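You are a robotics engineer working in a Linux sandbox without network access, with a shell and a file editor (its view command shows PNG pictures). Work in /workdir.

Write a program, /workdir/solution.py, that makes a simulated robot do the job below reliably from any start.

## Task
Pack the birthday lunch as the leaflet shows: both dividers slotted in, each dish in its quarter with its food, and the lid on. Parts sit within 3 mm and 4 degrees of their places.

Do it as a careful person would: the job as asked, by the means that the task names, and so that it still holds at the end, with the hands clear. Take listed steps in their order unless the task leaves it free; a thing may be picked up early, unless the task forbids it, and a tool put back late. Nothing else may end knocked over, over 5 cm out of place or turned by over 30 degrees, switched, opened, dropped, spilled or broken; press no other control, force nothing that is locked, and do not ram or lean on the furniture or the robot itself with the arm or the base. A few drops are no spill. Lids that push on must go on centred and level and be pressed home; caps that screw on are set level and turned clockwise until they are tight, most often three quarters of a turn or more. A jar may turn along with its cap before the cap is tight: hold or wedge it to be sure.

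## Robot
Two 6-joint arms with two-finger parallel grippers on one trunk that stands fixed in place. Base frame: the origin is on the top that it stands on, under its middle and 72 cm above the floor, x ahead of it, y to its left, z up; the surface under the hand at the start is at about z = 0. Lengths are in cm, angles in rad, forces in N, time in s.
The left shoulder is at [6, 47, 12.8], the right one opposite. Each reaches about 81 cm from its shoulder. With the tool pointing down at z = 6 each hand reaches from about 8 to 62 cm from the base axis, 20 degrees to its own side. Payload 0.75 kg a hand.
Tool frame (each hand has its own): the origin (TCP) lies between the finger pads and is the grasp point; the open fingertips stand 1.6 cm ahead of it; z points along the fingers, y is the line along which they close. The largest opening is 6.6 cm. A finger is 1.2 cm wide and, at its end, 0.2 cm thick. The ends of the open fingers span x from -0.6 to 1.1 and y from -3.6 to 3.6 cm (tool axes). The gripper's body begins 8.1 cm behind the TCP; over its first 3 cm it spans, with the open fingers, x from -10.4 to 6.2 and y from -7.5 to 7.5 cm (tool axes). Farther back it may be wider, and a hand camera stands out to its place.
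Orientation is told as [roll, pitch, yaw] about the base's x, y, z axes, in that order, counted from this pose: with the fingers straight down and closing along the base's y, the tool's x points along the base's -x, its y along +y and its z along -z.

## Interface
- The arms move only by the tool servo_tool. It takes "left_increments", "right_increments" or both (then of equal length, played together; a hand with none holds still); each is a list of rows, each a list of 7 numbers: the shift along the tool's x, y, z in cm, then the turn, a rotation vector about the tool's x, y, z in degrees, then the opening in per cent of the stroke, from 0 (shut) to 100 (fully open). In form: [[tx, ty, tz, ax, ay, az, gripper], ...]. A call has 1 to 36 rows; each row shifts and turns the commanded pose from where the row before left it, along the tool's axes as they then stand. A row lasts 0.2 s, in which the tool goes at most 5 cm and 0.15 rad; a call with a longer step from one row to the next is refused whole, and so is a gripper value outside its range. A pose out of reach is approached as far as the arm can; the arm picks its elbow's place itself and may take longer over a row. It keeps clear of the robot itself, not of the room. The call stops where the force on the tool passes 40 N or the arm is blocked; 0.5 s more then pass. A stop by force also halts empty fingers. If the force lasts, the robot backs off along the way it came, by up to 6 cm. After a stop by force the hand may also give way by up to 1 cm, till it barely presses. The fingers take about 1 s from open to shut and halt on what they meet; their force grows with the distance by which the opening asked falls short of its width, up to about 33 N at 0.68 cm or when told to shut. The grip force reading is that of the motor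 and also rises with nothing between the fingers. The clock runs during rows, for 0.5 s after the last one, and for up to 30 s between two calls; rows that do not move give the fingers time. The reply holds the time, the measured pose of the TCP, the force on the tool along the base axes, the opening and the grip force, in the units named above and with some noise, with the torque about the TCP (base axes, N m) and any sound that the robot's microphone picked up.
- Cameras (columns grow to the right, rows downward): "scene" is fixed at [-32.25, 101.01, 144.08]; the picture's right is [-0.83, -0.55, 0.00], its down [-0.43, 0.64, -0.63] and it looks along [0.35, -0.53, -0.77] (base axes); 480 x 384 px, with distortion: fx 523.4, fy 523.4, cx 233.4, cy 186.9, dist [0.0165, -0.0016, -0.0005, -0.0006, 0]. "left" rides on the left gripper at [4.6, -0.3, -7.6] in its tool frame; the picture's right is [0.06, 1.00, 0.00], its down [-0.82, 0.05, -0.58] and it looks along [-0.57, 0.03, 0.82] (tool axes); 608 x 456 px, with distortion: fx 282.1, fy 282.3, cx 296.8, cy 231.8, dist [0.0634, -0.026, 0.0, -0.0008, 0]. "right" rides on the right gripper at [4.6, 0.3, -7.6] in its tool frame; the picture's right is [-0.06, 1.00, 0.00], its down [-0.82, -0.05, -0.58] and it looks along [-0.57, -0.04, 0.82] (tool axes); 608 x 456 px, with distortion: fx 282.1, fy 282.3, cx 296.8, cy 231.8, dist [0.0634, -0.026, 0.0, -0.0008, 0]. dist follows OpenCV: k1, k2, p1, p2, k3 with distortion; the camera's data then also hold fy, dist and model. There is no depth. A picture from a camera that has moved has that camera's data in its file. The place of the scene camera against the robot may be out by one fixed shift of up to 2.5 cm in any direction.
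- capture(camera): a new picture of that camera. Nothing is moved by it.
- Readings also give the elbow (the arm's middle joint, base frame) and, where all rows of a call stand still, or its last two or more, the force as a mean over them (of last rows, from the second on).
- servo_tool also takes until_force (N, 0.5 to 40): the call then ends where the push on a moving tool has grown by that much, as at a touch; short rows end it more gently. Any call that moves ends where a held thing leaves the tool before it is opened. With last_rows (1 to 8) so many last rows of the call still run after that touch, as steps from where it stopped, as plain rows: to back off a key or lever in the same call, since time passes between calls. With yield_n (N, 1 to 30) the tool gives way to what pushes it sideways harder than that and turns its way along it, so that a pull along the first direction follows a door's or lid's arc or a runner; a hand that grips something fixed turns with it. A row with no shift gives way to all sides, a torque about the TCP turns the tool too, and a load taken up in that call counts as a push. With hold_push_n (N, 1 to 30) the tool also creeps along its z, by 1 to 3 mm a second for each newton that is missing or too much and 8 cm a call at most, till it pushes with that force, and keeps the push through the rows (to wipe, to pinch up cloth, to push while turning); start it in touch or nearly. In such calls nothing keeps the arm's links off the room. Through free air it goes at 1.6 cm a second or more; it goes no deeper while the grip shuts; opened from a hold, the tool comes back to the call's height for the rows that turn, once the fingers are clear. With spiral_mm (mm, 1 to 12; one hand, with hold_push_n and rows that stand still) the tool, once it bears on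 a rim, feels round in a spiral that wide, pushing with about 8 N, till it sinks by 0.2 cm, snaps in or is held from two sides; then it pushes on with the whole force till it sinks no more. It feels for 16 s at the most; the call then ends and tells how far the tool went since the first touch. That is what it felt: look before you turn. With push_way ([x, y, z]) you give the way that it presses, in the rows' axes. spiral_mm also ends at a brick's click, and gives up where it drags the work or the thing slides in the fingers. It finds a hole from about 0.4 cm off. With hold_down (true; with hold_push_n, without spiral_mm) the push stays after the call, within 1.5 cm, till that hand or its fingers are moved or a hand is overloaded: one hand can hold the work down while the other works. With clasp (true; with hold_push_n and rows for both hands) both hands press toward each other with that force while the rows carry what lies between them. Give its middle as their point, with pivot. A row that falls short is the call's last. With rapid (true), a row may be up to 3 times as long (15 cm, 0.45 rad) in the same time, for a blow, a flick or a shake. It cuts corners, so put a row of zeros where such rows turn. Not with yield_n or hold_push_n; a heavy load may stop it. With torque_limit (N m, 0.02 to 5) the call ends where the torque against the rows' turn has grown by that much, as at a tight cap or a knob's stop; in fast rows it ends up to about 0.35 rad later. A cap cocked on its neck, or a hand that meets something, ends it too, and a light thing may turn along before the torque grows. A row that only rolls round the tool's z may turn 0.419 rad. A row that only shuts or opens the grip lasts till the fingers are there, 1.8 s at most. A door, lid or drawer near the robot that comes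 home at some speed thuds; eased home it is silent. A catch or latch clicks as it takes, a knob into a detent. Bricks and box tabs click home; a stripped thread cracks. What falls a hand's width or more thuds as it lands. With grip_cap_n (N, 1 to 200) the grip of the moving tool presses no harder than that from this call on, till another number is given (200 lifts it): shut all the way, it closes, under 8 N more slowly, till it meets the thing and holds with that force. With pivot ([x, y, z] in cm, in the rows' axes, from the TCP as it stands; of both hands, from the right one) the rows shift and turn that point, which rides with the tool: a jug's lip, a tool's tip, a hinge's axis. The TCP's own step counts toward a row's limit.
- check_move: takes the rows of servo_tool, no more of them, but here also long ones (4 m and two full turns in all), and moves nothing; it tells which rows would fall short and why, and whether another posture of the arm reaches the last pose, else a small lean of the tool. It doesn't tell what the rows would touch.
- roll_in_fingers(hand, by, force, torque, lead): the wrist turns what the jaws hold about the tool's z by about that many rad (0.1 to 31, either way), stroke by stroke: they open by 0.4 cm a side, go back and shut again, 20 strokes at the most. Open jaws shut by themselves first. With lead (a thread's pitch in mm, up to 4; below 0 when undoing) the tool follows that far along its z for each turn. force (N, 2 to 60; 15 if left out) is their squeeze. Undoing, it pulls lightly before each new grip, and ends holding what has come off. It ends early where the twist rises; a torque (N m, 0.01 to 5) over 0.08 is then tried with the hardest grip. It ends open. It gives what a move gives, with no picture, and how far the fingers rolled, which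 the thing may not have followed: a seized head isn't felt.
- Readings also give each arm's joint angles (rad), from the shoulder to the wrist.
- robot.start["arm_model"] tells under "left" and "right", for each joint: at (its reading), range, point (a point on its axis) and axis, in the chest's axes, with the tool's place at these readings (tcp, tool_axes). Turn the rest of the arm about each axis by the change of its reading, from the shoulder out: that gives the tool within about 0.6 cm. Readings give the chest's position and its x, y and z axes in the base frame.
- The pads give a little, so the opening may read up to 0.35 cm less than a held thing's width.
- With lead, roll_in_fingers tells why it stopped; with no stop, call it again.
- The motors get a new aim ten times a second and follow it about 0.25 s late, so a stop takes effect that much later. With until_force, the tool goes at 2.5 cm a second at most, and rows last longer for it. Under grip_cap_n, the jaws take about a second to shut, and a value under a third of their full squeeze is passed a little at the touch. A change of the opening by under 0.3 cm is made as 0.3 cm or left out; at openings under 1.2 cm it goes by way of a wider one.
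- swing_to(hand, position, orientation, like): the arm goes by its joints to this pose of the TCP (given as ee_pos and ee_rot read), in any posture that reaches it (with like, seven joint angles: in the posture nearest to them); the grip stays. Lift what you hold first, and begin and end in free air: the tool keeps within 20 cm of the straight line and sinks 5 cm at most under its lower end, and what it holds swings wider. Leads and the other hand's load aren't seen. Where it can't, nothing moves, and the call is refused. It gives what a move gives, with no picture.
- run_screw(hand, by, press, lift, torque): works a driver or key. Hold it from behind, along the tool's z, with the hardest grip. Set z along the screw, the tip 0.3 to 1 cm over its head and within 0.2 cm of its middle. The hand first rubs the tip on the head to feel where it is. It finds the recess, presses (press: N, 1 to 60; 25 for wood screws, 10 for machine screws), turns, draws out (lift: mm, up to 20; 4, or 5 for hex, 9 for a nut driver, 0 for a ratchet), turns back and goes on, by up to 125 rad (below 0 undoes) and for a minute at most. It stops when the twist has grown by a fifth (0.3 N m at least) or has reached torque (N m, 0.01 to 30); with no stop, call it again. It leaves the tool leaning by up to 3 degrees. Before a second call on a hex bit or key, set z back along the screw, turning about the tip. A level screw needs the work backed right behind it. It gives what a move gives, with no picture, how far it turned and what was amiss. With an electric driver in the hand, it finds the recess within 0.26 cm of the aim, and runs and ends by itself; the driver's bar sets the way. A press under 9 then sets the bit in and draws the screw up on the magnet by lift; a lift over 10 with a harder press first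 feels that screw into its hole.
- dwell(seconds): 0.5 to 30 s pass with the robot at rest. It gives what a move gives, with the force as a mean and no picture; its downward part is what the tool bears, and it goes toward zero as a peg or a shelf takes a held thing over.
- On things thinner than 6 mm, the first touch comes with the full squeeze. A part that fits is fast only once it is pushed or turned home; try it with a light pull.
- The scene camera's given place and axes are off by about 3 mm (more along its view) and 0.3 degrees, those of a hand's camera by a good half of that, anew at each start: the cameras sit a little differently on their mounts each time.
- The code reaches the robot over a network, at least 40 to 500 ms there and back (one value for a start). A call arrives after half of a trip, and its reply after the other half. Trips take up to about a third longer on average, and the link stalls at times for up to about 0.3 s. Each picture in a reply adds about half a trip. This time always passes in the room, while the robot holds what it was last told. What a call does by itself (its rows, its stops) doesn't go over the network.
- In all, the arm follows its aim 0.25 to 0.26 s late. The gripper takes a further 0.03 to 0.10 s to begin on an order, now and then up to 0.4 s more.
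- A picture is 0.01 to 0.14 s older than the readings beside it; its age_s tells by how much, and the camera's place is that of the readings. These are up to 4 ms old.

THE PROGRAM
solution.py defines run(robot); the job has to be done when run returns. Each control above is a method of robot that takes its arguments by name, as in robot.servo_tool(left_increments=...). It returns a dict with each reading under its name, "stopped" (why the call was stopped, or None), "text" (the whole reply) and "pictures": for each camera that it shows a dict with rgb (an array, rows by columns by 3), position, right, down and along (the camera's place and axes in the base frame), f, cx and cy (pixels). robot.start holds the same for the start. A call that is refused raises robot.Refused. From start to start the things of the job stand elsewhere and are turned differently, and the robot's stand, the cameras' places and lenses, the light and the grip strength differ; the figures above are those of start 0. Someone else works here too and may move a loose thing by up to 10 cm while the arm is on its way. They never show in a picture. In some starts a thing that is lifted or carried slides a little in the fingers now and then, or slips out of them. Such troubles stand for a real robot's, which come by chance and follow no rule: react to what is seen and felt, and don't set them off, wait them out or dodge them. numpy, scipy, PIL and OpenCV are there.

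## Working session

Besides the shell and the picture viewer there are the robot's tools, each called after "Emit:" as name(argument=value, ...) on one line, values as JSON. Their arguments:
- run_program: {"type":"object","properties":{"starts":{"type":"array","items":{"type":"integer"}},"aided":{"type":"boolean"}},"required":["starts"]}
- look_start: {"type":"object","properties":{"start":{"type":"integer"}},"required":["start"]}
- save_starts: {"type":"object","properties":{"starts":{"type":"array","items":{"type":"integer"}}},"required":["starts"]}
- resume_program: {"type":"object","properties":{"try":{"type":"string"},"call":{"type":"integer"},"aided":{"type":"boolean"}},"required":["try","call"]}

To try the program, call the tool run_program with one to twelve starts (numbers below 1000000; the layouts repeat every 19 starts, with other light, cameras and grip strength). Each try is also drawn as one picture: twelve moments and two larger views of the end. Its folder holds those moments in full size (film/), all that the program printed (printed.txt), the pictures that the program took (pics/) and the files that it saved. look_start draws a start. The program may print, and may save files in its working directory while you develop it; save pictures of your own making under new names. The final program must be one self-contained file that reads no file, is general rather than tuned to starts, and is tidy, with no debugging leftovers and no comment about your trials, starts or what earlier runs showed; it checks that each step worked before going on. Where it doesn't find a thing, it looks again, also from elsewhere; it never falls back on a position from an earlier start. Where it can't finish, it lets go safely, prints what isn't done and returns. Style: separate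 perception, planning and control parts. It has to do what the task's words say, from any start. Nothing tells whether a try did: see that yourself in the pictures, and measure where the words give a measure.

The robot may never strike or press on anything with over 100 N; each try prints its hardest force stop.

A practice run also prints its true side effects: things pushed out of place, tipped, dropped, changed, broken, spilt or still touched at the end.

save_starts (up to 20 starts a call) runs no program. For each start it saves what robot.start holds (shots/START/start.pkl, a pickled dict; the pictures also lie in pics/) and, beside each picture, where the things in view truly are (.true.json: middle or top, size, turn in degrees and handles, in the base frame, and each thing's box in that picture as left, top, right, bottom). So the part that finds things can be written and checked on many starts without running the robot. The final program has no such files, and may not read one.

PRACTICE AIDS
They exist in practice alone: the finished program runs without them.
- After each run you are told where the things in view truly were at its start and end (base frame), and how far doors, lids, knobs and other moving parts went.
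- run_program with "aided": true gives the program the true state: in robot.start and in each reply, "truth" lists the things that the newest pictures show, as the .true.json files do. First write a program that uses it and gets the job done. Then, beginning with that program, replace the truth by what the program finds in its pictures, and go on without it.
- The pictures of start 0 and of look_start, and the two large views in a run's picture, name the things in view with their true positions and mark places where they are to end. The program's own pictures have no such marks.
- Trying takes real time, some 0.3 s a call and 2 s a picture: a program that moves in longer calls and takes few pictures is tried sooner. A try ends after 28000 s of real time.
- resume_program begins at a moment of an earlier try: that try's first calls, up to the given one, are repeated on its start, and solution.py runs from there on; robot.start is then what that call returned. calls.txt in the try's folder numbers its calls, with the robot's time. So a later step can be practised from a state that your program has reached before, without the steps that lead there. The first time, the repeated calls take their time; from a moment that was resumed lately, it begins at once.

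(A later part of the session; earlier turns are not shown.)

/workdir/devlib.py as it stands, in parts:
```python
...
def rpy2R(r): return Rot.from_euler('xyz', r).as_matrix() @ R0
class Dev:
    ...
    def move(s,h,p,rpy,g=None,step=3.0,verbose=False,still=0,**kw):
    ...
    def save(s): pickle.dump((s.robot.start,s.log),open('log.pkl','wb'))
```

View /workdir/tmp/m.png

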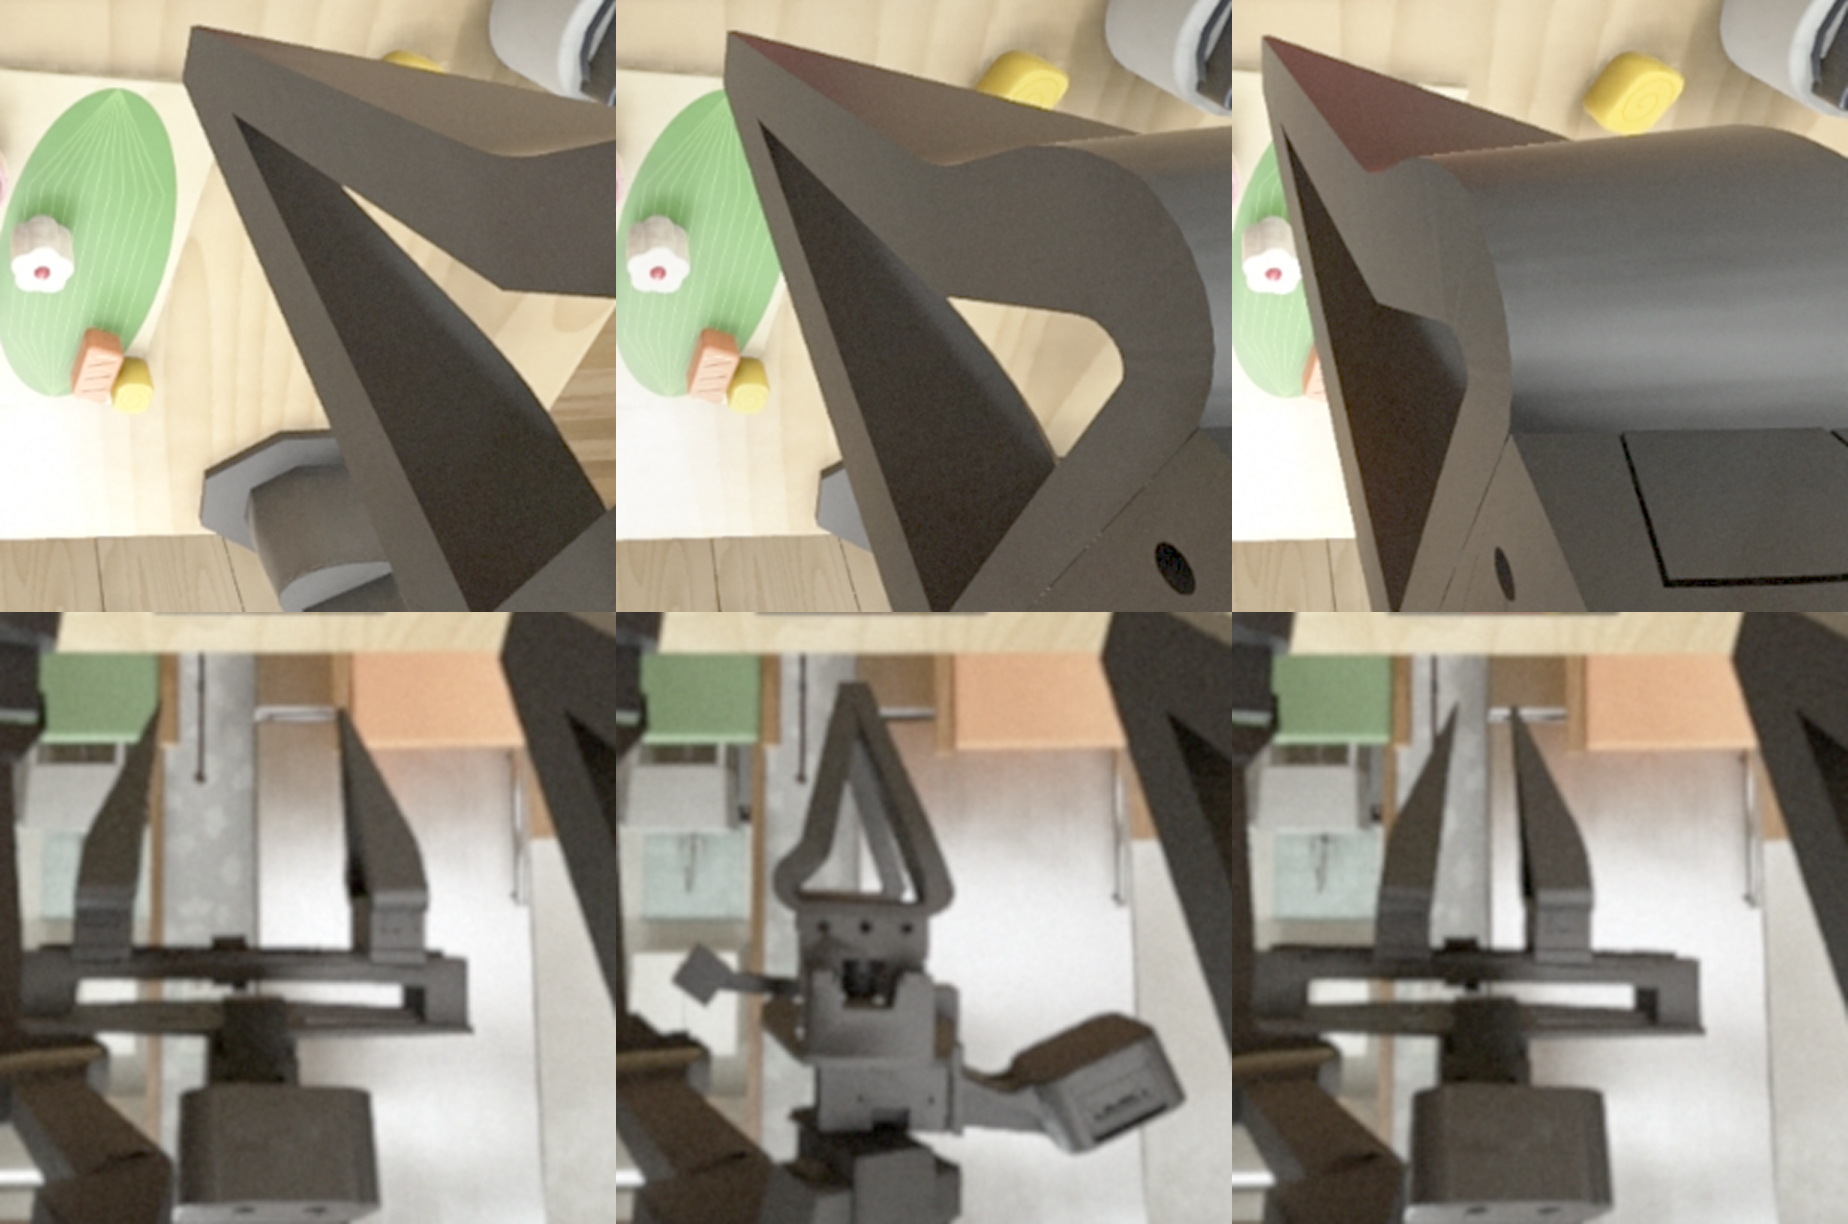

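```bash
cd /workdir; cat > tri.py <<'EOF'
import pickle,cv2,numpy as np
from devlib import *
from scipy.optimize import least_squares
start,log=pickle.load(open('runs/003_start1/log.pkl','rb'))
caps={l[2]:l for l in log if l[0]=='cap'}
def mount(reading,pic,h):
    R=rpy2R(reading[h+'_ee_rot']);p=np.array(reading[h+'_ee_pos'])
    Rc=np.c_[pic['right'],pic['down'],pic['along']]
    return R.T@Rc,R.T@(pic['position']-p)
l=caps['open100']; pic=l[4]['pictures']['right']; Rm,tm=mount(l[3],pic,'right'); print(Rm.round(4),tm.round(3))
for s in (0,1,2,3,4):
    st=pickle.load(open(f'shots/{s}/start.pkl','rb'))
    for h in ('left','right'):
        a,b=mount(st,st['pictures'][h],h); print(s,h,Rot.from_matrix(a).as_euler('xyz',degrees=True).round(2),b.round(2),[st['pictures'][h][k] for k in ('f','cx','cy','dist')])
K=np.array([[pic['f'],0,pic['cx']],[0,pic['fy'],pic['cy']],[0,0,1]])
def pr(P): return cv2.projectPoints(((P-tm)@Rm)[None],np.zeros(3),np.zeros(3),K,np.array(pic['dist']))[0].ravel()
W=[6.56,3.97,1.28]
pts={'A':[(192,26),(112,31),(32,36)],'B':[(184,78),(108,82),(31,86)],'C':[(232,113),(143,120),(50,124)],'D':[(505,157),(329,166),(136,174)],'E':[(503,289),(331,296),(146,303)],'F':[None,(559,568),(273,573)],'G':[None,(589,430),(282,436)]}
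for k,v in pts.items():
    f=lambda P:np.concatenate([pr(P+[0,w/2,0])-((np.array(u)+.5)/2-.5+[300,150]) for u,w in zip(v,W) if u])
    s=least_squares(f,[0,0,0.]); print(k,s.x.round(2),np.abs(s.fun).max().round(2))
EOF
python3 tri.py
```

```text
[[-6.000e-02 -8.159e-01 -5.750e-01]
 [ 9.982e-01 -4.930e-02 -3.420e-02]
 [-4.000e-04 -5.760e-01  8.174e-01]] [ 4.669  0.219 -7.619]
0 left [-3.511e+01  8.000e-02  8.660e+01] [ 4.69 -0.34 -7.63] [282.1, 296.8, 231.8, array([ 0.0634, -0.026 ,  0.    , -0.0008,  0.    ])]
0 right [-3.510e+01  6.000e-02  9.353e+01] [ 4.63  0.25 -7.63] [282.1, 296.8, 231.8, array([ 0.0634, -0.026 ,  0.    , -0.0008,  0.    ])]
1 left [-3.511e+01  8.000e-02  8.664e+01] [ 4.67 -0.34 -7.65] [282.1, 296.8, 231.8, array([ 0.0634, -0.026 ,  0.    , -0.0008,  0.    ])]
1 right [-3.513e+01  6.000e-02  9.345e+01] [ 4.6   0.28 -7.65] [282.1, 296.8, 231.8, array([ 0.0634, -0.026 ,  0.    , -0.0008,  0.    ])]
2 left [-3.512e+01 -2.000e-02  8.657e+01] [ 4.76 -0.29 -7.64] [282.1, 296.8, 231.8, array([ 0.0634, -0.026 ,  0.    , -0.0008,  0.    ])]
2 right [-3.518e+01  2.000e-02  9.342e+01] [ 4.61  0.22 -7.66] [282.1, 296.8, 231.8, array([ 0.0634, -0.026 ,  0.    , -0.0008,  0.    ])]
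3 left [-3.517e+01  4.000e-02  8.661e+01] [ 4.66 -0.18 -7.65] [282.1, 296.8, 231.8, array([ 0.0634, -0.026 ,  0.    , -0.0008,  0.    ])]
3 right [-3.511e+01  4.000e-02  9.340e+01] [ 4.7   0.25 -7.66] [282.1, 296.8, 231.8, array([ 0.0634, -0.026 ,  0.    , -0.0008,  0.    ])]
4 left [-3.506e+01  2.000e-02  8.652e+01] [ 4.61 -0.35 -7.66] [282.1, 296.8, 231.8, array([ 0.0634, -0.026 ,  0.    , -0.0008,  0.    ])]
4 right [-3.509e+01  3.000e-02  9.336e+01] [ 4.6   0.32 -7.64] [282.1, 296.8, 231.8, array([ 0.0634, -0.026 ,  0.    , -0.0008,  0.    ])]
A [ 0.92 -0.01  1.39] 0.25
B [ 0.04 -0.05  1.27] 0.19
C [ 0.28  0.16 -0.42] 0.56
D [ 2.05  0.54 -4.12] 3.24
E [ 1.14  0.59 -4.58] 2.43
F [ 1.32  0.75 -6.45] 0.06
G [ 2.02  0.76 -6.16] 0.07
```

```bash
cd /workdir; cat > pnp.py <<'EOF'
import pickle,cv2,numpy as np,sys
from devlib import *
from scipy.ndimage import map_coordinates, gaussian_filter1d
def project(pic,Pc):
    x=Pc[...,0]/Pc[...,2];y=Pc[...,1]/Pc[...,2];k1,k2,p1,p2,k3=pic['dist'];r2=np.minimum(x*x+y*y,2.6);f=1+k1*r2+k2*r2*r2
    return np.stack([(x*f+2*p1*x*y+p2*(r2+2*x*x))*pic['f']+pic['cx'],(y*f+p1*(r2+2*y*y)+2*p2*x*y)*pic['fy']+pic['cy']],-1)
def campose(pic): 
    R=np.c_[pic['right'],pic['down'],pic['along']]; return Rot.from_matrix(R).as_matrix(),np.array(pic['position'],float)
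def mount(reading,pic,h):
    R=rpy2R(reading[h+'_ee_rot']);p=np.array(reading[h+'_ee_pos']); Rc,tc=campose(pic)
    return R.T@Rc,R.T@(tc-p)
def fmask(pic,Rm,tm,w):
    m=np.zeros(pic['rgb'].shape[:2],np.uint8)
    V=np.array([[.95,0,1.45],[0,-.05,1.35],[.95,.2,1.45],[2.2,.4,-4],[2.2,2.6,-4],[3,.5,-5],[3,3,-5],[-2.5,.4,-5.5],[-2.5,3,-5.5],[2,3,-6.2],[2,.7,-6.2]])
    for s in (1,-1):
        P=(V+[0,w/2,0])*[1,s,1]; 
        for part in (P[[0,1,2,3,4,7,8]],P[3:]):
            Pc=(part-tm)@Rm; u=Pc[:,:2]/Pc[:,2:]*pic['f']*1.02+[pic['cx'],pic['cy']]
            cv2.fillConvexPoly(m,cv2.convexHull(np.round(u).astype(np.int32)),1)
    return cv2.dilate(m,np.ones((11,11),np.uint8))
def rim(a,b,z,n=40):
    P=[];N=[]
    for (sx,sy) in ((1,0),(-1,0),(0,1),(0,-1)):
        t=np.linspace(-.95,.95,n)
        P.append(np.c_[sx*a+0*t,t*b,z+0*t] if sx else np.c_[t*a,sy*b+0*t,z+0*t]); N.append(np.tile([sx,sy,0],(n,1)))
    return np.vstack(P),np.vstack(N).astype(float)
def fit(pic,R,t,P,N,mask,Ls=(40,25,12,6,4,3)):
    im=pic['rgb'].astype(np.float32); red=np.clip(im[...,0]-1.5*im[...,1],-10,None)
    T=np.cross([0,0,1],N)
    for L in Ls:
        Pc=(P-t)@R; u=project(pic,Pc); tg=project(pic,(P+.01*T-t)@R)-u; n=np.c_[tg[:,1],-tg[:,0]]; n/=np.linalg.norm(n,axis=1)[:,None]
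        n*=np.sign(((project(pic,(P+.01*N-t)@R)-u)*n).sum(1))[:,None]
        s=np.arange(-L-3,L+3.01,.5); q=u[:,None]+s[None,:,None]*n[:,None]
        f=np.sqrt(np.clip(red,0,None)+10) if L>5 else im[...,0]-im[...,1]
        pr=map_coordinates(f,[q[...,1],q[...,0]],order=1); bl=map_coordinates(mask,[q[...,1],q[...,0]],order=0,cval=1)
        g=-gaussian_filter1d(pr,2,order=1,axis=1); from scipy.ndimage import maximum_filter1d
        g[maximum_filter1d(bl,9,axis=1)>0]=0; g[:,:5]=0;g[:,-5:]=0
        k=g.argmax(1);i=np.arange(len(k));k=np.clip(k,1,len(s)-2);a,b,c=g[i,k-1],g[i,k],g[i,k+1]
        ok=(b>(0.3 if L>5 else 3))&(a>0)&(c>0)&(Pc[:,2]>1)
        d=s[k]+.25*(a-c)/np.minimum(a-2*b+c,-1e-6); tgt=u+d[:,None]*n
        for it in range(6):
            def res(x):
                return ((project(pic,(P[ok]-t-x[3:])@(Rot.from_rotvec(x[:3]).as_matrix()@R))-tgt[ok])*n[ok]).sum(1)
            r=res(np.zeros(6));J=np.stack([(res(e*1e-5)-r)/1e-5 for e in np.eye(6)],1)
            sc=max(L/4/(1+it*.5),.5); w=1/(1+(r/sc)**2)
            H=J.T@(J*w[:,None]); x=-np.linalg.solve(H+np.diag([3e3]*3+[10]*3)*(L/10)**2*.3,J.T@(w*r))
            R=Rot.from_rotvec(x[:3]).as_matrix()@R;t=t+x[3:]
    cov=np.linalg.inv(H+1e-6*np.eye(6))*.3**2
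    return R,t,r,ok,np.sqrt(np.diag(cov))
if __name__=='__main__':
  out={}
  A,B=float(sys.argv[1]),float(sys.argv[2])
  for s in (5,11,16):
    start,log=pickle.load(open(f'runs/004_start{s}/log.pkl','rb')); caps=[l for l in log if l[0]=='cap']; out[s]=(start['arm_model'],[])
    for i,c in enumerate(caps):
        h=c[1];pic=c[4]['pictures'][h];rd=c[3]; T=[t for t in c[4]['truth'] if 'case' in t['name']][0]
        Rc=Rot.from_euler('z',T['yaw'],degrees=True).as_matrix(); P,N=rim(A,B,5.5); P=P@Rc.T+[*T['centre'][:2],0];N=N@Rc.T
        Rm,tm=mount(start,start['pictures'][h],h); R0_,t0=campose(pic); m=fmask(pic,Rm,tm,rd[h+'_grip_width'])
        R,t,r,ok,sd=fit(pic,R0_,t0,P,N,m)
        Rt=R@Rm.T;pt=t-Rt@tm; Rr=R0_@Rm.T;prd=t0-Rr@tm
        e=np.degrees(Rot.from_matrix(Rt@Rr.T).as_rotvec()); et=Rr.T@e
        out[s][1].append(dict(h=h,q=rd[h+'_joint angles'],Rt=Rt,pt=pt,Rr=Rr,pr=prd,sd=sd,rms=np.median(abs(r)),n=ok.reshape(4,-1).sum(1)))
        if len(sys.argv)>3 and s==int(sys.argv[3]): print(i,h,'n',ok.reshape(4,-1).sum(1),'med %.2f'%np.median(abs(r)),'dp',(pt-prd).round(2),'dR',e.round(1),'tool',et.round(1),'q',np.round(rd[h+'_joint angles'],2)[[0,1,3,4,5,6]])
  print(np.mean([o['rms'] for s in out for o in out[s][1] if o['n'].min()>8 and o['rms']<.5]))
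  pickle.dump(out,open('tmp/pnp.pkl','wb'))
EOF
python3 pnp.py 11.4 9.2 5 | awk 'NR<=16 || (NR>40 && NR<=54) || NR>80'
```

```text
0 left n [15 26 28 24] med 0.10 dp [-0.35 -0.81  0.07] dR [-1.2 -0.8 -0.3] tool [ 0.5 -1.4  0.1] q [ 1.23  0.88  0.45 -0.1   1.94  0.58]
1 left n [15 24 29 22] med 0.14 dp [-0.34 -0.82  0.12] dR [-1.2 -0.7 -0.4] tool [ 0.5 -1.4  0.2] q [ 1.23  0.84  0.59 -0.1   1.88  0.58]
2 left n [16 27 28 23] med 0.13 dp [-0.38 -0.83  0.07] dR [-1.2 -0.9 -0.3] tool [ 0.4 -1.5  0.1] q [ 1.23  0.98  0.26 -0.11  2.05  0.57]
3 left n [15 23 28 20] med 0.10 dp [-0.35 -0.83  0.12] dR [-1.2 -0.7 -0.4] tool [ 0.5 -1.3  0.2] q [ 1.23  0.86  0.59 -0.1   1.86  0.57]
4 left n [40 40 19 35] med 0.12 dp [-0.55 -0.7  -0.03] dR [-1.4 -1.3 -0.2] tool [-1.2 -1.5  0.1] q [ 1.13  0.91  0.29  0.03  2.2  -0.32]
5 left n [21 25 24 21] med 0.15 dp [-0.39 -0.85  0.11] dR [-1.1 -1.1 -0.1] tool [ 0.  -1.5  0.2] q [1.12 0.83 0.62 0.16 1.83 0.41]
6 left n [21 24 32 18] med 0.08 dp [-0.28 -0.89  0.12] dR [-1.1 -1.   0. ] tool [ 0.6 -1.3  0.1] q [1.12 0.92 0.25 0.11 2.03 0.81]
7 left n [31 24 24 13] med 0.12 dp [-0.38 -0.82  0.17] dR [-1.2 -0.5 -0.5] tool [ 0.2 -1.4  0.3] q [ 1.28  0.76  0.76 -0.13  1.74  0.3 ]
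8 left n [31 26 23 13] med 0.12 dp [-0.39 -0.85  0.19] dR [-1.3 -0.5 -0.5] tool [ 0.3 -1.4  0.3] q [ 1.28  0.72  0.83 -0.13  1.7   0.3 ]
9 left n [31 22 26 15] med 0.11 dp [-0.35 -0.78  0.17] dR [-1.3 -0.5 -0.5] tool [ 0.3 -1.5  0.3] q [ 1.29  0.79  0.64 -0.13  1.81  0.3 ]
10 left n [31 23 23 13] med 0.11 dp [-0.39 -0.85  0.17] dR [-1.2 -0.5 -0.5] tool [ 0.2 -1.4  0.3] q [ 1.28  0.76  0.78 -0.13  1.71  0.3 ]
11 left n [21  0  9 19] med 0.10 dp [-0.53 -0.72  0.04] dR [-1.3 -0.9 -0.7] tool [-1.1 -1.4  0.2] q [ 1.26  0.76  0.94 -0.22  1.63 -0.32]
12 left n [ 0 17 17 14] med 0.11 dp [-0.36 -0.78 -0.04] dR [-1.4 -0.8 -0.4] tool [ 0.2 -1.5  0.5] q [1.11 0.79 0.83 0.08 1.87 0.27]
13 left n [21 20 31  0] med 0.10 dp [-0.13 -0.66 -0.  ] dR [-1.3 -0.7 -0. ] tool [ 1.2 -0.8  0.6] q [1.   0.84 0.52 0.36 1.86 1.01]
14 left n [18 20 33 17] med 0.10 dp [-0.29 -0.82  0.18] dR [-1.  -1.3 -0.1] tool [ 0.5 -1.5  0.4] q [1.08 0.57 0.98 0.18 1.56 0.74]
15 left n [16 19 35 18] med 0.09 dp [-0.27 -0.84  0.18] dR [-1.  -1.3 -0.1] tool [ 0.5 -1.5  0.4] q [1.07 0.54 1.03 0.18 1.54 0.73]
40 right n [26 18 32 26] med 0.12 dp [-0.03  0.62  0.12] dR [-0.7 -3.5 -1.3] tool [ 2.4 -1.8  2.4] q [1.07 0.8  0.5  0.03 2.18 0.29]
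41 right n [26 18 31 26] med 0.11 dp [-0.07  0.64  0.08] dR [-0.7 -3.6 -1.3] tool [ 2.5 -1.9  2.4] q [1.07 0.81 0.49 0.03 2.19 0.29]
42 right n [29 16 31 28] med 0.11 dp [0.   0.57 0.09] dR [-0.8 -3.7 -1.1] tool [ 2.5 -1.9  2.3] q [1.06 0.73 0.65 0.02 2.13 0.27]
43 right n [27 16 31 27] med 0.13 dp [0.03 0.59 0.11] dR [-0.8 -3.5 -1.1] tool [ 2.5 -1.8  2.1] q [1.06 0.73 0.66 0.02 2.1  0.27]
44 right n [25 18 35 30] med 0.08 dp [0.19 0.49 0.1 ] dR [-0.7 -3.3 -0.9] tool [ 1.  -3.   1.4] q [1.1  0.56 0.9  0.1  1.86 0.96]
45 right n [ 0 33 26 16] med 0.08 dp [0.04 0.49 0.17] dR [-0.6 -3.3 -0.5] tool [3.3 0.4 0.9] q [ 1.    0.56  1.03  0.05  1.7  -0.52]
46 right n [20 18 27  0] med 0.07 dp [0.15 0.35 0.05] dR [-0.9 -3.3 -0.4] tool [ 1.  -3.2  0.9] q [0.98 0.57 1.04 0.14 1.73 0.91]
47 right n [19 17 30  0] med 0.08 dp [0.17 0.42 0.12] dR [-0.9 -3.2 -0.2] tool [ 1.2 -3.1  0.3] q [1.02 0.42 1.29 0.15 1.5  0.92]
48 right n [21 18 31  0] med 0.08 dp [0.19 0.39 0.1 ] dR [-0.8 -3.1 -0.3] tool [ 1.  -3.   0.3] q [1.03 0.42 1.26 0.15 1.51 0.93]
49 right n [19 18 30  0] med 0.11 dp [0.17 0.4  0.13] dR [-1.  -3.2 -0.2] tool [ 1.2 -3.1  0.3] q [1.01 0.4  1.31 0.15 1.51 0.92]
50 right n [19 18 30  0] med 0.10 dp [0.16 0.36 0.12] dR [-0.8 -3.2 -0.1] tool [ 1.  -3.1  0.1] q [1.02 0.4  1.31 0.15 1.48 0.92]
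51 right n [18 19 28  0] med 0.09 dp [ 0.14  0.31 -0.  ] dR [-1.3 -3.  -0.2] tool [ 1.7 -2.8  0.2] q [0.92 0.4  1.34 0.26 1.44 0.72]
52 right n [ 0 40 25 27] med 0.09 dp [0.12 0.55 0.3 ] dR [-0.  -3.2 -0.6] tool [3.2 0.5 0.6] q [ 1.11  0.25  1.29 -0.06  1.58 -0.6 ]
53 right n [19 20 27  0] med 0.09 dp [ 0.12  0.29 -0.13] dR [-1.5 -3.1 -0.3] tool [ 1.5 -3.1  0.7] q [0.88 0.51 1.16 0.29 1.66 0.85]
0.10160448223819003
```

```bash
cd /workdir; for ab in "11.35 9.15" "11.38 9.18" "11.42 9.22" "11.45 9.25"; do python3 pnp.py $ab; done; python3 pnp.py 11.4 9.2; cat > errm.py <<'EOF'
import pickle,numpy as np
from devlib import *
from scipy.optimize import least_squares
out=pickle.load(open('tmp/pnp.pkl','rb'))
IDX=[0,1,3,4,5,6]
def chain(m,q):
    R=np.eye(3);t=np.zeros(3);ax=[];pt=[]
    for i in IDX:
        a=np.array(m['axis'][i]);a/=np.linalg.norm(a);p=np.array(m['point'][i])+[0,0,12.8]
        ax.append(R@a);pt.append(R@p+t)
        Ri=Rot.from_rotvec(a*(q[i]-m['at'][i])).as_matrix(); t=t+R@(p-Ri@p);R=R@Ri
    return R@np.array(m['tool_axes']).T,R@(np.array(m['tcp'])+[0,0,12.8])+t,np.array(ax),np.array(pt)
np.set_printoptions(linewidth=200,suppress=True,precision=2)
for s,(am,obs) in out.items():
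  for h in ('left','right'):
    O=[o for o in obs if o['h']==h and o['sd'][3:].max()<.06 and o['rms']<.3 and np.sort(o['n'])[1]>10]
    rows=[];ys=[];fk=[]
    for o in O:
        R,p,ax,pt=chain(am[h],o['q']); fk.append(p-o['pr'])
        J=np.vstack([np.cross(ax,p-pt).T,ax.T])
        # gravity torques
        ms=[(1,.8,(pt[1]+pt[2])/2),(2,.32,(pt[2]+pt[3])/2),(3,.41,(pt[3]+pt[4])/2),(5,.8,pt[4]+R[:,2]*9)]
        tau=np.array([sum(m*np.dot(np.cross(c-pt[j],[0,0,-9.81]),ax[j])/100 for k,m,c in ms if k>=j) for j in range(6)])
        B=np.zeros((6,3));B[:3]=np.eye(3); Z=np.r_[np.cross([0,0,1],p-[28,-5,0]),0,0,1][:,None]
        Tm=np.zeros((6,3));Tm[:3]=R
        Tr=np.zeros((6,3));Tr[3:]=R
        rows.append(dict(J=J,G=(J*tau)[:,[1,2,3,4]],B=B,Z=Z,Tm=Tm,Tr=Tr))
        ys.append(np.r_[o['pt']-o['pr'],Rot.from_matrix(o['Rt']@o['Rr'].T).as_rotvec()])
    y=np.array(ys);W=np.array([1,1,1,15,15,15.])
    print(s,h,len(O),'fk err',np.abs(fk).max(0),'raw mean',y.mean(0)*[1,1,1,57,57,57],'sd',y.std(0)*[1,1,1,57,57,57])
    for keys in (['J'],['J','Tm'],['J','Tm','G'],['J','Tm','B','Z'],['J','Tm','G','B','Z','Tr']):
        A=np.array([np.hstack([r[k] for k in keys]) for r in rows]); Aw=(A*W[None,:,None]).reshape(-1,A.shape[2])
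        pri=np.concatenate([dict(J=[.03]*6,Tm=[.2]*3,G=[.01]*4,B=[.3]*3,Z=[.01],Tr=[.004]*3)[k] for k in keys])
        x=np.linalg.solve(Aw.T@Aw/.03**2+np.diag(1/pri**2),Aw.T@(y*W).ravel()/.03**2); r=y-A@x
        sc=np.concatenate([dict(J=[57.3]*6,Tm=[1]*3,G=[57.3]*4,B=[1]*3,Z=[57.3],Tr=[57.3]*3)[k] for k in keys])
        print('   ',''.join(keys).ljust(10),'res',r.std(0)*[10,10,10,57,57,57],'x',x*sc)
EOF
python3 errm.py
```

```text
0.11146075488081876
0.10491944820714194
0.10040923454135313
0.10061593247837061
0.10160448223819003
5 left 34 fk err [0.11 0.18 0.15] raw mean [-0.34 -0.79  0.09 -1.16 -0.95 -0.22] sd [0.11 0.06 0.08 0.16 0.25 0.24]
    J          res [1.28 0.72 0.43 0.11 0.2  0.05] x [ 0.8   0.21 -0.69 -0.33 -1.14  0.48]
    JTm        res [0.46 0.27 0.41 0.11 0.21 0.05] x [ 0.73 -0.39  0.13 -0.38 -1.23  0.38 -0.2  -0.21  0.12]
    JTmG       res [0.46 0.27 0.39 0.11 0.2  0.05] x [ 0.72 -0.34  0.64 -0.38 -1.2   0.38 -0.19 -0.21  0.13 -0.01 -0.15  0.26  0.3 ]
    JTmBZ      res [0.41 0.25 0.41 0.11 0.21 0.05] x [ 0.64 -0.38  0.08 -0.42 -1.19  0.1  -0.18 -0.21  0.1  -0.07 -0.04 -0.04  0.2 ]
    JTmGBZTr   res [0.39 0.27 0.39 0.08 0.15 0.05] x [ 0.54 -0.76  0.68 -0.36 -1.32 -0.18 -0.15 -0.19  0.26  0.01 -0.13  0.91  0.51 -0.11 -0.08 -0.06  0.41 -0.24  0.32  0.  ]
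5 right 31 fk err [0.1  0.09 0.08] raw mean [ 0.12  0.49  0.14 -0.66 -3.31 -0.53] sd [0.1  0.11 0.1  0.34 0.21 0.38]
    J          res [0.79 0.71 0.23 0.1  0.13 0.06] x [ 1.36  0.23 -0.91 -2.94 -0.55  1.92]
    JTm        res [0.4  0.31 0.2  0.1  0.13 0.05] x [ 1.39 -0.04 -0.26 -2.93 -0.88  1.92 -0.12  0.05 -0.14]
    JTmG       res [0.4  0.31 0.19 0.1  0.13 0.05] x [ 1.39  0.02 -0.49 -2.93 -0.92  1.92 -0.12  0.04 -0.15 -0.01  0.07 -0.   -0.17]
    JTmBZ      res [0.32 0.31 0.19 0.1  0.12 0.05] x [ 1.25 -0.22 -0.03 -3.   -0.9   1.53 -0.14  0.04 -0.04 -0.07  0.14  0.05 -0.25]
    JTmGBZTr   res [0.33 0.29 0.18 0.08 0.09 0.06] x [ 1.19 -0.78  0.62 -2.89 -0.91  1.41 -0.14  0.04  0.03  0.04 -0.11  0.62 -0.02 -0.03  0.25  0.01 -0.31  0.13 -0.    0.02]
11 left 31 fk err [0.1  0.11 0.09] raw mean [ 0.14  0.29  0.47  1.65 -1.66  2.74] sd [0.07 0.1  0.16 0.77 0.66 0.32]
    J          res [0.39 0.63 0.44 0.15 0.11 0.09] x [ 0.42 -0.   -0.89 -1.82  1.42  3.36]
    JTm        res [0.36 0.34 0.35 0.14 0.11 0.08] x [ 0.51  0.06 -0.74 -1.79  1.26  3.45 -0.02  0.1  -0.14]
    JTmG       res [0.36 0.34 0.32 0.13 0.11 0.08] x [ 0.51  0.41 -0.79 -1.78  1.32  3.45 -0.02  0.1  -0.13 -0.04 -0.    0.06  0.23]
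    JTmBZ      res [0.34 0.34 0.33 0.14 0.11 0.07] x [ 0.5  -0.02 -0.55 -1.79  1.16  3.44 -0.04  0.1  -0.07  0.   -0.04  0.1  -0.01]
    JTmGBZTr   res [0.32 0.31 0.33 0.11 0.1  0.08] x [ 0.42  0.32 -0.85 -1.7   1.05  3.21 -0.05  0.11  0.04 -0.04  0.07  0.53  0.22 -0.05 -0.01  0.24  0.11 -0.17  0.09 -0.06]
11 right 29 fk err [0.1  0.07 0.13] raw mean [-0.53  0.38 -0.36  0.45 -1.24  3.34] sd [0.08 0.13 0.04 0.23 0.38 0.17]
    J          res [0.77 1.14 0.49 0.1  0.1  0.09] x [ 1.19 -0.41  1.3  -1.31 -1.57 -2.58]
    JTm        res [0.28 0.23 0.39 0.09 0.1  0.08] x [ 0.98  0.04  0.29 -1.32 -1.03 -2.74  0.23  0.09  0.15]
    JTmG       res [0.28 0.23 0.26 0.1  0.09 0.08] x [ 0.97 -0.03  1.57 -1.32 -1.01 -2.75  0.24  0.1   0.15  0.01 -0.35  0.09  0.52]
    JTmBZ      res [0.28 0.22 0.35 0.09 0.1  0.08] x [ 0.92  0.29  0.03 -1.33 -1.03 -2.84  0.24  0.1   0.07 -0.09 -0.06  0.03 -0.04]
    JTmGBZTr   res [0.24 0.22 0.24 0.09 0.09 0.07] x [ 0.85  0.09  1.35 -1.24 -1.05 -2.96  0.24  0.09  0.1  -0.   -0.31 -0.15  0.31 -0.1  -0.   -0.04 -0.18  0.16 -0.03 -0.05]
16 left 32 fk err [0.11 0.13 0.14] raw mean [ 0.22 -0.1   0.04 -1.79  2.05 -2.01] sd [0.12 0.08 0.12 0.46 0.48 0.33]
    J          res [1.08 0.79 0.46 0.15 0.1  0.05] x [-1.02  0.    0.04  2.37 -0.51 -2.88]
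    JTm        res [0.4  0.33 0.27 0.13 0.11 0.04] x [-0.89 -0.86  0.74  2.4  -0.35 -2.73 -0.39 -0.02  0.41]
    JTmG       res [0.32 0.33 0.24 0.11 0.11 0.05] x [-0.9  -1.09  1.04  2.45 -0.3  -2.73 -0.39 -0.03  0.46  0.02 -0.09  0.7   0.19]
    JTmBZ      res [0.34 0.31 0.25 0.11 0.12 0.04] x [-0.81 -0.66  0.51  2.42 -0.39 -2.47 -0.41 -0.04  0.34  0.02  0.13  0.01 -0.17]
    JTmGBZTr   res [0.33 0.31 0.26 0.08 0.1  0.04] x [-0.83 -0.98  0.7   2.55 -0.35 -2.43 -0.41 -0.02  0.42  0.02 -0.02  0.53 -0.12  0.05  0.07  0.01 -0.17 -0.07 -0.07  0.04]
16 right 26 fk err [0.09 0.1  0.09] raw mean [ 0.64 -0.79  0.14 -2.94  0.1   0.32] sd [0.1  0.09 0.11 0.13 0.19 0.3 ]
    J          res [0.51 1.41 0.67 0.12 0.21 0.09] x [-0.52  1.15 -1.94 -1.51  3.35 -0.66]
    JTm        res [0.81 0.59 0.64 0.12 0.21 0.04] x [-0.42  1.   -1.06 -1.49  2.7  -0.6  -0.08 -0.06 -0.36]
    JTmG       res [0.65 0.54 0.27 0.15 0.22 0.04] x [-0.41  1.49 -2.81 -1.55  2.69 -0.6  -0.12 -0.05 -0.35 -0.07  0.5  -1.74 -0.29]
    JTmBZ      res [0.56 0.34 0.25 0.13 0.16 0.05] x [-0.27 -0.09 -0.01 -1.34  2.74  0.16 -0.09 -0.04  0.02  0.41  0.34 -0.04  0.6 ]
    JTmGBZTr   res [0.53 0.33 0.23 0.11 0.16 0.05] x [-0.22 -0.59  0.5  -1.4   2.88  0.29 -0.09 -0.03  0.11  0.04 -0.11  0.16  0.36  0.49  0.41 -0.08  0.7  -0.11  0.03  0.01]
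```

```bash
cd /workdir; cat > fric.py <<'EOF'
import pickle,numpy as np,sys
from devlib import *
IDX=[0,1,3,4,5,6]
def chain(m,q):
    R=np.eye(3);t=np.zeros(3);ax=[];pt=[]
    for j,i in enumerate(IDX):
        a=np.array(m['axis'][i]);a/=np.linalg.norm(a);p=np.array(m['point'][i])+[0,0,12.8]
        ax.append(R@a);pt.append(R@p+t)
        Ri=Rot.from_rotvec(a*(q[j]-m['at'][i])).as_matrix(); t=t+R@(p-Ri@p);R=R@Ri
    return R@np.array(m['tool_axes']).T,R@(np.array(m['tcp'])+[0,0,12.8])+t,np.array(ax),np.array(pt)
def ik(m,q,R1,p1):
    q=np.array(q,float)
    for i in range(8):
        R,p,ax,pt=chain(m,q);J=np.vstack([np.cross(ax,p-pt).T,ax.T]); q+=np.linalg.solve(J,np.r_[p1-p,Rot.from_matrix(R1@R.T).as_rotvec()])
    return q,J
np.set_printoptions(linewidth=200,suppress=True,precision=1,formatter={'float':lambda v:'%6.1f'%v})
if __name__=='__main__':
  for s in (5,11,16):
    start,log=pickle.load(open(f'runs/004_start{s}/log.pkl','rb'))
    for h in ('left','right'):
        m=start['arm_model'][h];prev=None;D=[]
        for l in log:
            if l[0]!='move' or l[1]!=h: continue
            r=l[4];q0=np.array(r[h+'_joint angles'])[IDX]
            q,J=ik(m,q0,rpy2R(r[h+'_ee_rot']),np.array(r[h+'_ee_pos'])); qc,_=ik(m,q0,l[3],l[2])
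            J[:3]/=100; tau=J.T@np.r_[r[h+'_ft_force'],r[h+'_moment']]
            if prev is not None:
                D.append(np.r_[qc-q,q-prev,tau])
                if s==5 and h=='left' and len(D)<22: print('cmd-q',(qc-q)*1e3,'moved',np.clip((q-prev)*1e3,-999,999),'tau*10',tau*10)
            prev=q
        D=np.array(D); 
        print(s,h,'lag+',np.array([np.median(D[D[:,6+j]>.01,j]) for j in range(6)])*1e3,'lag-',np.array([np.median(D[D[:,6+j]<-.01,j]) for j in range(6)])*1e3,'kp',np.array([np.polyfit(D[:,j],D[:,12+j],1)[0] for j in range(6)]))
EOF
python3 fric.py
```

```text
cmd-q [  -1.3  -23.3   49.4    4.6  -27.7   -5.6] moved [ 673.4  999.0 -999.0 -107.2  294.6   14.4] tau*10 [  -1.3    4.0    9.6    0.4   10.6    0.3]
cmd-q [  -4.3  -45.3   46.8    5.7  -25.7   -4.8] moved [  -1.9  -44.7  128.3    0.1  -61.2    0.3] tau*10 [   2.9    1.2  -10.6    0.7  -14.0   -0.2]
cmd-q [   3.2  241.5 -489.1   -8.3  244.3  -37.1] moved [   2.1  134.9 -322.6   -4.4  165.1   -8.0] tau*10 [  -3.2   -1.1    1.8   -0.9    4.2   -0.2]
cmd-q [  -1.8   -8.2  -33.9    6.4   14.3   -0.9] moved [   0.3 -119.8  332.3    3.8 -185.9    7.2] tau*10 [   0.4   -7.4  -15.7   -0.7  -14.5    0.2]
cmd-q [  -7.9 9222.0 -18698.1 2014.9 9375.6 -2486.3] moved [ -97.8   60.8 -304.7  135.3  339.3 -895.5] tau*10 [   3.6   -3.9   -0.4    1.0    2.9   -0.1]
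cmd-q [  -3.4   39.1 -132.3   32.9  105.8  -81.4] moved [ -16.4  -88.4  330.9  123.0 -364.7  729.1] tau*10 [  -0.8    1.7   -7.0    0.1   -9.8   -0.2]
cmd-q [   2.3  -95.7  121.5  -12.5  -10.6   95.4] moved [   6.4   86.6 -365.6  -41.8  196.9  399.3] tau*10 [  -3.9   -0.4    1.5   -1.1    3.2   -0.4]
cmd-q [  -2.7  262.5 -648.0  -13.6  395.3   35.2] moved [ 155.7 -152.6  502.1 -242.7 -291.8 -504.3] tau*10 [   4.6   -5.1  -13.3    1.4  -11.0   -0.1]
cmd-q [  -4.7  114.4 -349.8   -1.3  248.5   58.3] moved [  -2.3  -41.7   75.3   -0.4  -35.7    0.4] tau*10 [   1.1   -3.3  -13.9    0.1  -12.3   -0.0]
cmd-q [  -5.8   58.0 -184.3    6.4  162.3   71.5] moved [   9.4   66.6 -190.5   -1.5  102.3   -2.7] tau*10 [  -3.6    6.8   13.0   -0.3   10.9   -0.0]
cmd-q [  -6.0  147.6 -418.8   -3.6  282.8   58.1] moved [  -3.8  -24.7  142.6    1.9  -94.5    1.2] tau*10 [  -0.5   -2.7  -13.4   -0.5  -12.5    0.0]
cmd-q [  -6.5   61.2 -213.3    8.4  191.0   50.9] moved [ -19.5   -1.3  154.8  -84.3  -82.1 -618.7] tau*10 [   3.5   -9.8   -9.5    0.5   -3.7   -0.1]
cmd-q [  -1.2   34.6 -174.2   35.4  150.8  119.6] moved [-157.2   32.8 -107.0  291.3  233.8  589.4] tau*10 [   1.1   -2.2   -1.0    0.4   -0.2   -0.0]
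cmd-q [  -2.8  250.7 -601.1   51.7  305.3  239.5] moved [-109.5   45.0 -306.0  281.5   -9.2  734.0] tau*10 [  -2.3    1.4    3.8   -1.4    4.9   -0.1]
cmd-q [  10.4   32.5 -196.4  -20.7  147.7  130.4] moved [  78.7 -268.7  450.5 -176.5 -298.2 -263.2] tau*10 [   0.1   -0.8  -11.3    1.5  -10.1    0.1]
cmd-q [  10.7   21.8 -176.0  -20.5  135.3  131.3] moved [  -7.7  -28.6   47.3   -0.4  -14.6  -12.7] tau*10 [  -6.0   -1.2  -11.4   -1.2   -9.5    0.0]
cmd-q [  10.8   82.9 -256.7  -18.5  175.4  137.6] moved [  14.4   35.5 -115.7   -0.3   56.3   24.2] tau*10 [   6.9    6.1   13.6    1.5    9.7    0.1]
cmd-q [   9.1   24.5 -182.5  -19.3  139.6  130.6] moved [  -5.4   -6.8   95.2   -1.4  -66.1  -16.9] tau*10 [   0.3   -5.0  -15.3    1.7  -11.2    0.2]
cmd-q [   8.1    7.3 -149.2  -19.3  122.2  136.1] moved [  -2.8   -4.2   62.8   26.3  -97.5  214.3] tau*10 [  -1.7   -0.1   -9.2   -0.1   -8.3   -0.0]
cmd-q [  -3.2   95.1 -263.1   32.5  185.6  121.3] moved [ 101.9  234.1 -541.7 -111.8  643.1 -301.0] tau*10 [   2.3    6.5   12.2    0.5   10.9    0.1]
cmd-q [  -0.8   28.9 -137.1    8.2  135.0  101.7] moved [ -52.9   -5.1  316.7  -44.6 -419.1 -274.1] tau*10 [  -3.9   -5.1   -4.3   -1.3   -1.1   -0.5]
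5 left lag+ [   3.3   95.1 -218.8   32.9  193.2  132.0] lag- [  -1.2  114.4 -348.7   -3.4  182.4  121.3] kp [   0.3    0.0   -0.0    0.0    0.0    0.0]
5 right lag+ [   4.9   38.8  -36.2    6.7   22.7   15.0] lag- [   5.8    6.1  -60.2    1.7   18.4    5.6] kp [  -2.6    2.0   -9.0   -0.3   10.7   -0.5]
11 left lag+ [  -0.7   21.6  -20.3   10.3   26.9   -1.1] lag- [  -0.1   -8.8  -43.8    4.5   10.4   -6.8] kp [   1.7    0.3   -0.9    0.0    1.9    0.0]
11 right lag+ [   9.9  120.5 -191.2   11.7  110.9    4.6] lag- [  11.5   84.4 -209.2    5.4   92.1    3.6] kp [   2.0   -0.0    0.0    0.1   -0.1    0.0]
16 left lag+ [   1.3   28.2 -199.3   24.4  143.6  156.5] lag- [  -4.4   50.1 -174.5    6.1  177.6  137.6] kp [   1.4   -0.0    0.0   -0.0   -0.0   -0.0]
16 right lag+ [   8.0   43.8  -44.9    6.0   30.4   13.7] lag- [   7.0   13.9  -69.3    0.2   25.8    5.2] kp [  -2.0    4.6   -9.6   -2.1    5.4    0.8]
```

```bash
cd /workdir; sed -n '/^IDX/,/^np.set_print/p' fric.py > kin_dev.py; cat > e3.py <<'EOF'
def run(robot):
    d=Dev(robot); h='left'; m=robot.start['arm_model'][h]; rng=np.random.default_rng(0)
    d.move('right',[25,-35,25],[0,0,0])
    r=d.move(h,[25,10,14],[0,0,0],verbose=True,still=2)
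    c=robot.check_move(left_increments=[[1,2,3,0,0,0,100]]); print(c['text'],c.keys())
    c=robot.check_move(left_increments=[[-30,-20,3,0,0,0,100]]); print(c['text'])
    def rq(r): return ik(m,np.array(r[h+'_joint angles'])[IDX],rpy2R(r[h+'_ee_rot']),np.array(r[h+'_ee_pos']))
    q,_=rq(r); qc,_=ik(m,q,d.cmd[h][1],d.cmd[h][0]); q00=qc.copy()
    def go(qc,still=0):
        R,p,_,_=chain(m,qc); r=d.move(h,p,R,still=still); q,J=rq(r); J[:3]/=100
        print('cmd',(qc-q00)*1e3,'q',(q-q00)*1e3,'lag',(qc-q)*1e3,'tau',10*J.T@np.r_[r[h+'_ft_force'],r[h+'_moment']])
    for st in [20]+[2]*3+[0,0]+[-3]*12+[-20,0,40,0]:
        qc=qc+st*1e-3; go(qc)
    r=robot.dwell(seconds=3); print((rq(r)[0]-q00)*1e3)
    r=robot.swing_to(hand=h,position=[25,10,14],orientation=[0,0,0]); print(r['time'],r[h+'_ee_pos'],r[h+'_ee_rot'],r['text'][-300:])
    d.cmd[h]=[np.array([25,10,14.]),rpy2R([0,0,0])]
    d.move(h,[14,12,5],[0,0,0],verbose=True,g=0,still=4)
    r=d.move(h,[14,12,-1],[0,0,0],verbose=True,step=.3,until_force=4); print(r['text'][:100],r['text'][-200:])
    for k in range(2):
        r=robot.servo_tool(left_increments=[[0,0,0,0,0,0,0]]*3); print(r[h+'_ee_pos'],r[h+'_ee_rot'],r[h+'_ft_force'])
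    r=robot.servo_tool(left_increments=[[0,0,-2.5,0,0,0,0]]*2); print(r[h+'_ee_pos'],r[h+'_ee_rot'],r[h+'_ft_force'])
    for k in range(14):
        r=robot.servo_tool(left_increments=[[0,0,3 if k==0 else .3,0,0,0,0]]); print(r[h+'_ee_pos'],r[h+'_ee_rot'],r[h+'_ft_force'],r['stopped'])
    r=robot.servo_tool(left_increments=[[0,0,-2.5,0,0,0,0]]*3)
    d.save()
EOF
cat devlib.py kin_dev.py e3.py > solution.py
```

```text
(no output)
```

Emit:
run_program(starts=[11])

```text
start 11: the program ran to its end; ended at 63 s after 48 calls; force stops 1, the hardest at 45 N; side effects: none; picture: runs/005_start11/film.png
truly, at the start (base frame, cm): lacquer lunch case middle [27.5, 4.3, 2.8], turned -91.0 degrees; long divider middle [29.5, -15.0, 2.8], turned 0.0 degrees; short divider middle [29.5, -19.4, 2.8], turned 0.0 degrees; blue oblong dish middle [44.2, 40.3, 1.8], turned -102.0 degrees; green oblong dish middle [41.6, 28.1, 1.8], turned -102.0 degrees; white round dish middle [35.4, 38.1, 2.2], turned -102.0 degrees; pink round dish middle [32.8, 25.8, 2.2], turned -102.0 degrees; grilled salmon piece middle [25.5, 44.8, 1.8], turned -102.0 degrees; omelette slice middle [23.6, 36.0, 2.0], turned -102.0 degrees; omelette slice middle [14.6, 31.7, 1.2], turned -119.0 degrees; simmered pumpkin piece middle [32.0, 46.5, 2.3], turned -102.0 degrees; moulded rice middle [28.5, 32.6, 2.4], turned -102.0 degrees; lacquer lid middle [30.5, -33.5, 1.5], turned 0.0 degrees; birthday lunch leaflet middle [56.4, 3.5, 13.3], turned -91.0 degrees; divider stand middle [29.5, -17.2, 1.0], turned 0.0 degrees; cypress serving board middle [33.0, 34.5, 0.4], turned -102.0 degrees
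truly, at the end (base frame, cm): lacquer lunch case middle [27.4, 4.4, 2.8], turned -91.0 degrees; long divider middle [29.5, -15.0, 2.8], turned 0.0 degrees; short divider middle [29.5, -19.4, 2.8], turned 0.0 degrees; blue oblong dish middle [44.2, 40.3, 1.8], turned -102.0 degrees; green oblong dish middle [41.6, 28.1, 1.8], turned -102.0 degrees; white round dish middle [35.4, 38.1, 2.2], turned -102.0 degrees; pink round dish middle [32.8, 25.8, 2.2], turned -102.0 degrees; grilled salmon piece middle [25.5, 44.8, 1.8], turned -102.0 degrees; omelette slice middle [23.6, 36.0, 2.0], turned -102.0 degrees; omelette slice middle [14.6, 31.7, 1.2], turned -119.0 degrees; simmered pumpkin piece middle [32.0, 46.5, 2.3], turned -102.0 degrees; moulded rice middle [28.5, 32.6, 2.4], turned -102.0 degrees; lacquer lid middle [30.5, -33.5, 1.5], turned 0.0 degrees; cypress serving board middle [33.0, 34.5, 0.4], turned -102.0 degrees; divider stand middle [29.5, -17.2, 1.0], turned 0.0 degrees; birthday lunch leaflet middle [56.4, 3.5, 13.3], turned -91.0 degrees
  -0.4   -0.8    1.5   -0.5]
cmd [  10.0   10.0   10.0   10.0   10.0   10.0] q [  10.9    5.3    8.7   -6.0    6.6   12.2] lag [  -0.9    4.7    1.3   16.0    3.4   -2.2] tau [  -1.3   -5.7   -3.7   -1.4   -0.0   -0.4]
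[  11.8    6.5   10.2   -6.4    7.1   13.2]
35.9 [24.75, 10.26, 13.41] [0.019, 0.007, -0.002] 7, -0.6, 0.1]
right_moment: [0.02, -0.01, -0.02]
right_grip_width: 6.6
right_finger_force: 0.1
right_joint angles: [0.553, -0.456, 0.0, 1.941, 0.007, 1.644, 0.557]
right_elbow: [-0.68, -51.11, 42.37]
chest position: [-0.0, -0.01, 12.78]
chest axes: [[1.0, 0.0, 0.0], [0.0, 1.0, 0.0], [0.0, 0.0, 1.0]]
cmd [  14.0   12.0    5.0] -> [13.96, 12.12, 4.9] [   0.6    0.1   -0.2] [0.3, -0.1, 1.5] None 38.5
cmd [  14.0   12.0   -1.0] -> [14.01, 12.09, 1.47] [   0.6    0.1   -0.1] [0.5, -0.8, 1.3] stopped in row 14 (left hand): the force on the tool changed by as much as was asked; the commanded pose now lies on the row's line, as far along as the tool got 42.2
time: 42.2
left_ee_pos: [14.01, 12.09, 1.47]
left_ee_rot: [0.011, 0.002, -0.002]
left_ft_force: [0.5 .0], [0.0, 1.0, 0.0], [0.0, 0.0, 1.0]]
stopped in row 14 (left hand): the force on the tool changed by as much as was asked; the commanded pose now lies on the row's line, as far along as the tool got
[14.01, 12.09, 1.47] [0.01, 0.003, 0.0] [1.1, -1.5, 0.9]
[14.0, 12.1, 1.47] [0.01, 0.003, 0.0] [0.8, -1.8, 1.1]
[13.84, 12.53, 5.7] [0.031, 0.009, -0.002] [0.1, 0.1, -2.2]
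[13.99, 12.06, 3.94] [0.007, 0.002, -0.002] [0.3, -1.4, 0.9] None
[14.0, 12.0, 3.62] [0.003, 0.002, -0.001] [1.0, -0.4, 2.1] None
[14.0, 12.07, 3.32] [0.005, 0.002, -0.001] [0.0, -1.1, 1.9] None
[13.98, 12.04, 3.06] [0.005, 0.002, -0.001] [-0.6, 0.0, 1.7] None
[14.01, 12.04, 2.74] [0.005, 0.002, 0.0] [0.0, -0.1, 1.4] None
[14.01, 12.02, 2.38] [0.005, 0.002, 0.0] [0.1, -0.4, 1.2] None
[13.99, 12.14, 2.08] [0.007, 0.002, 0.0] [0.4, -1.1, 0.7] None
[14.0, 12.13, 1.81] [0.005, 0.002, 0.0] [-0.8, -0.3, 0.6] None
[13.99, 12.09, 1.51] [0.005, 0.002, 0.0] [0.3, -0.9, 0.8] None
[13.99, 12.1, 1.47] [0.004, 0.002, -0.002] [-0.2, 3.9, 14.9] None
[14.0, 12.1, 1.47] [0.002, 0.002, -0.003] [-1.8, 8.2, 22.1] None
[14.0, 12.11, 1.47] [0.002, 0.002, -0.003] [-2.4, 12.0, 31.0] None
[14.02, 12.17, 1.5] [0.0, 0.002, -0.005] [0.3, 0.4, 0.2] stopped in row 1 (left hand): the force on the tool passed its limit at 45 N (the readings are from after the stop); the commanded pose is now the measured one
[14.07, 12.0, 1.47] [-0.007, 0.0, -0.005] [0.4, 0.2, 2.7] None
```

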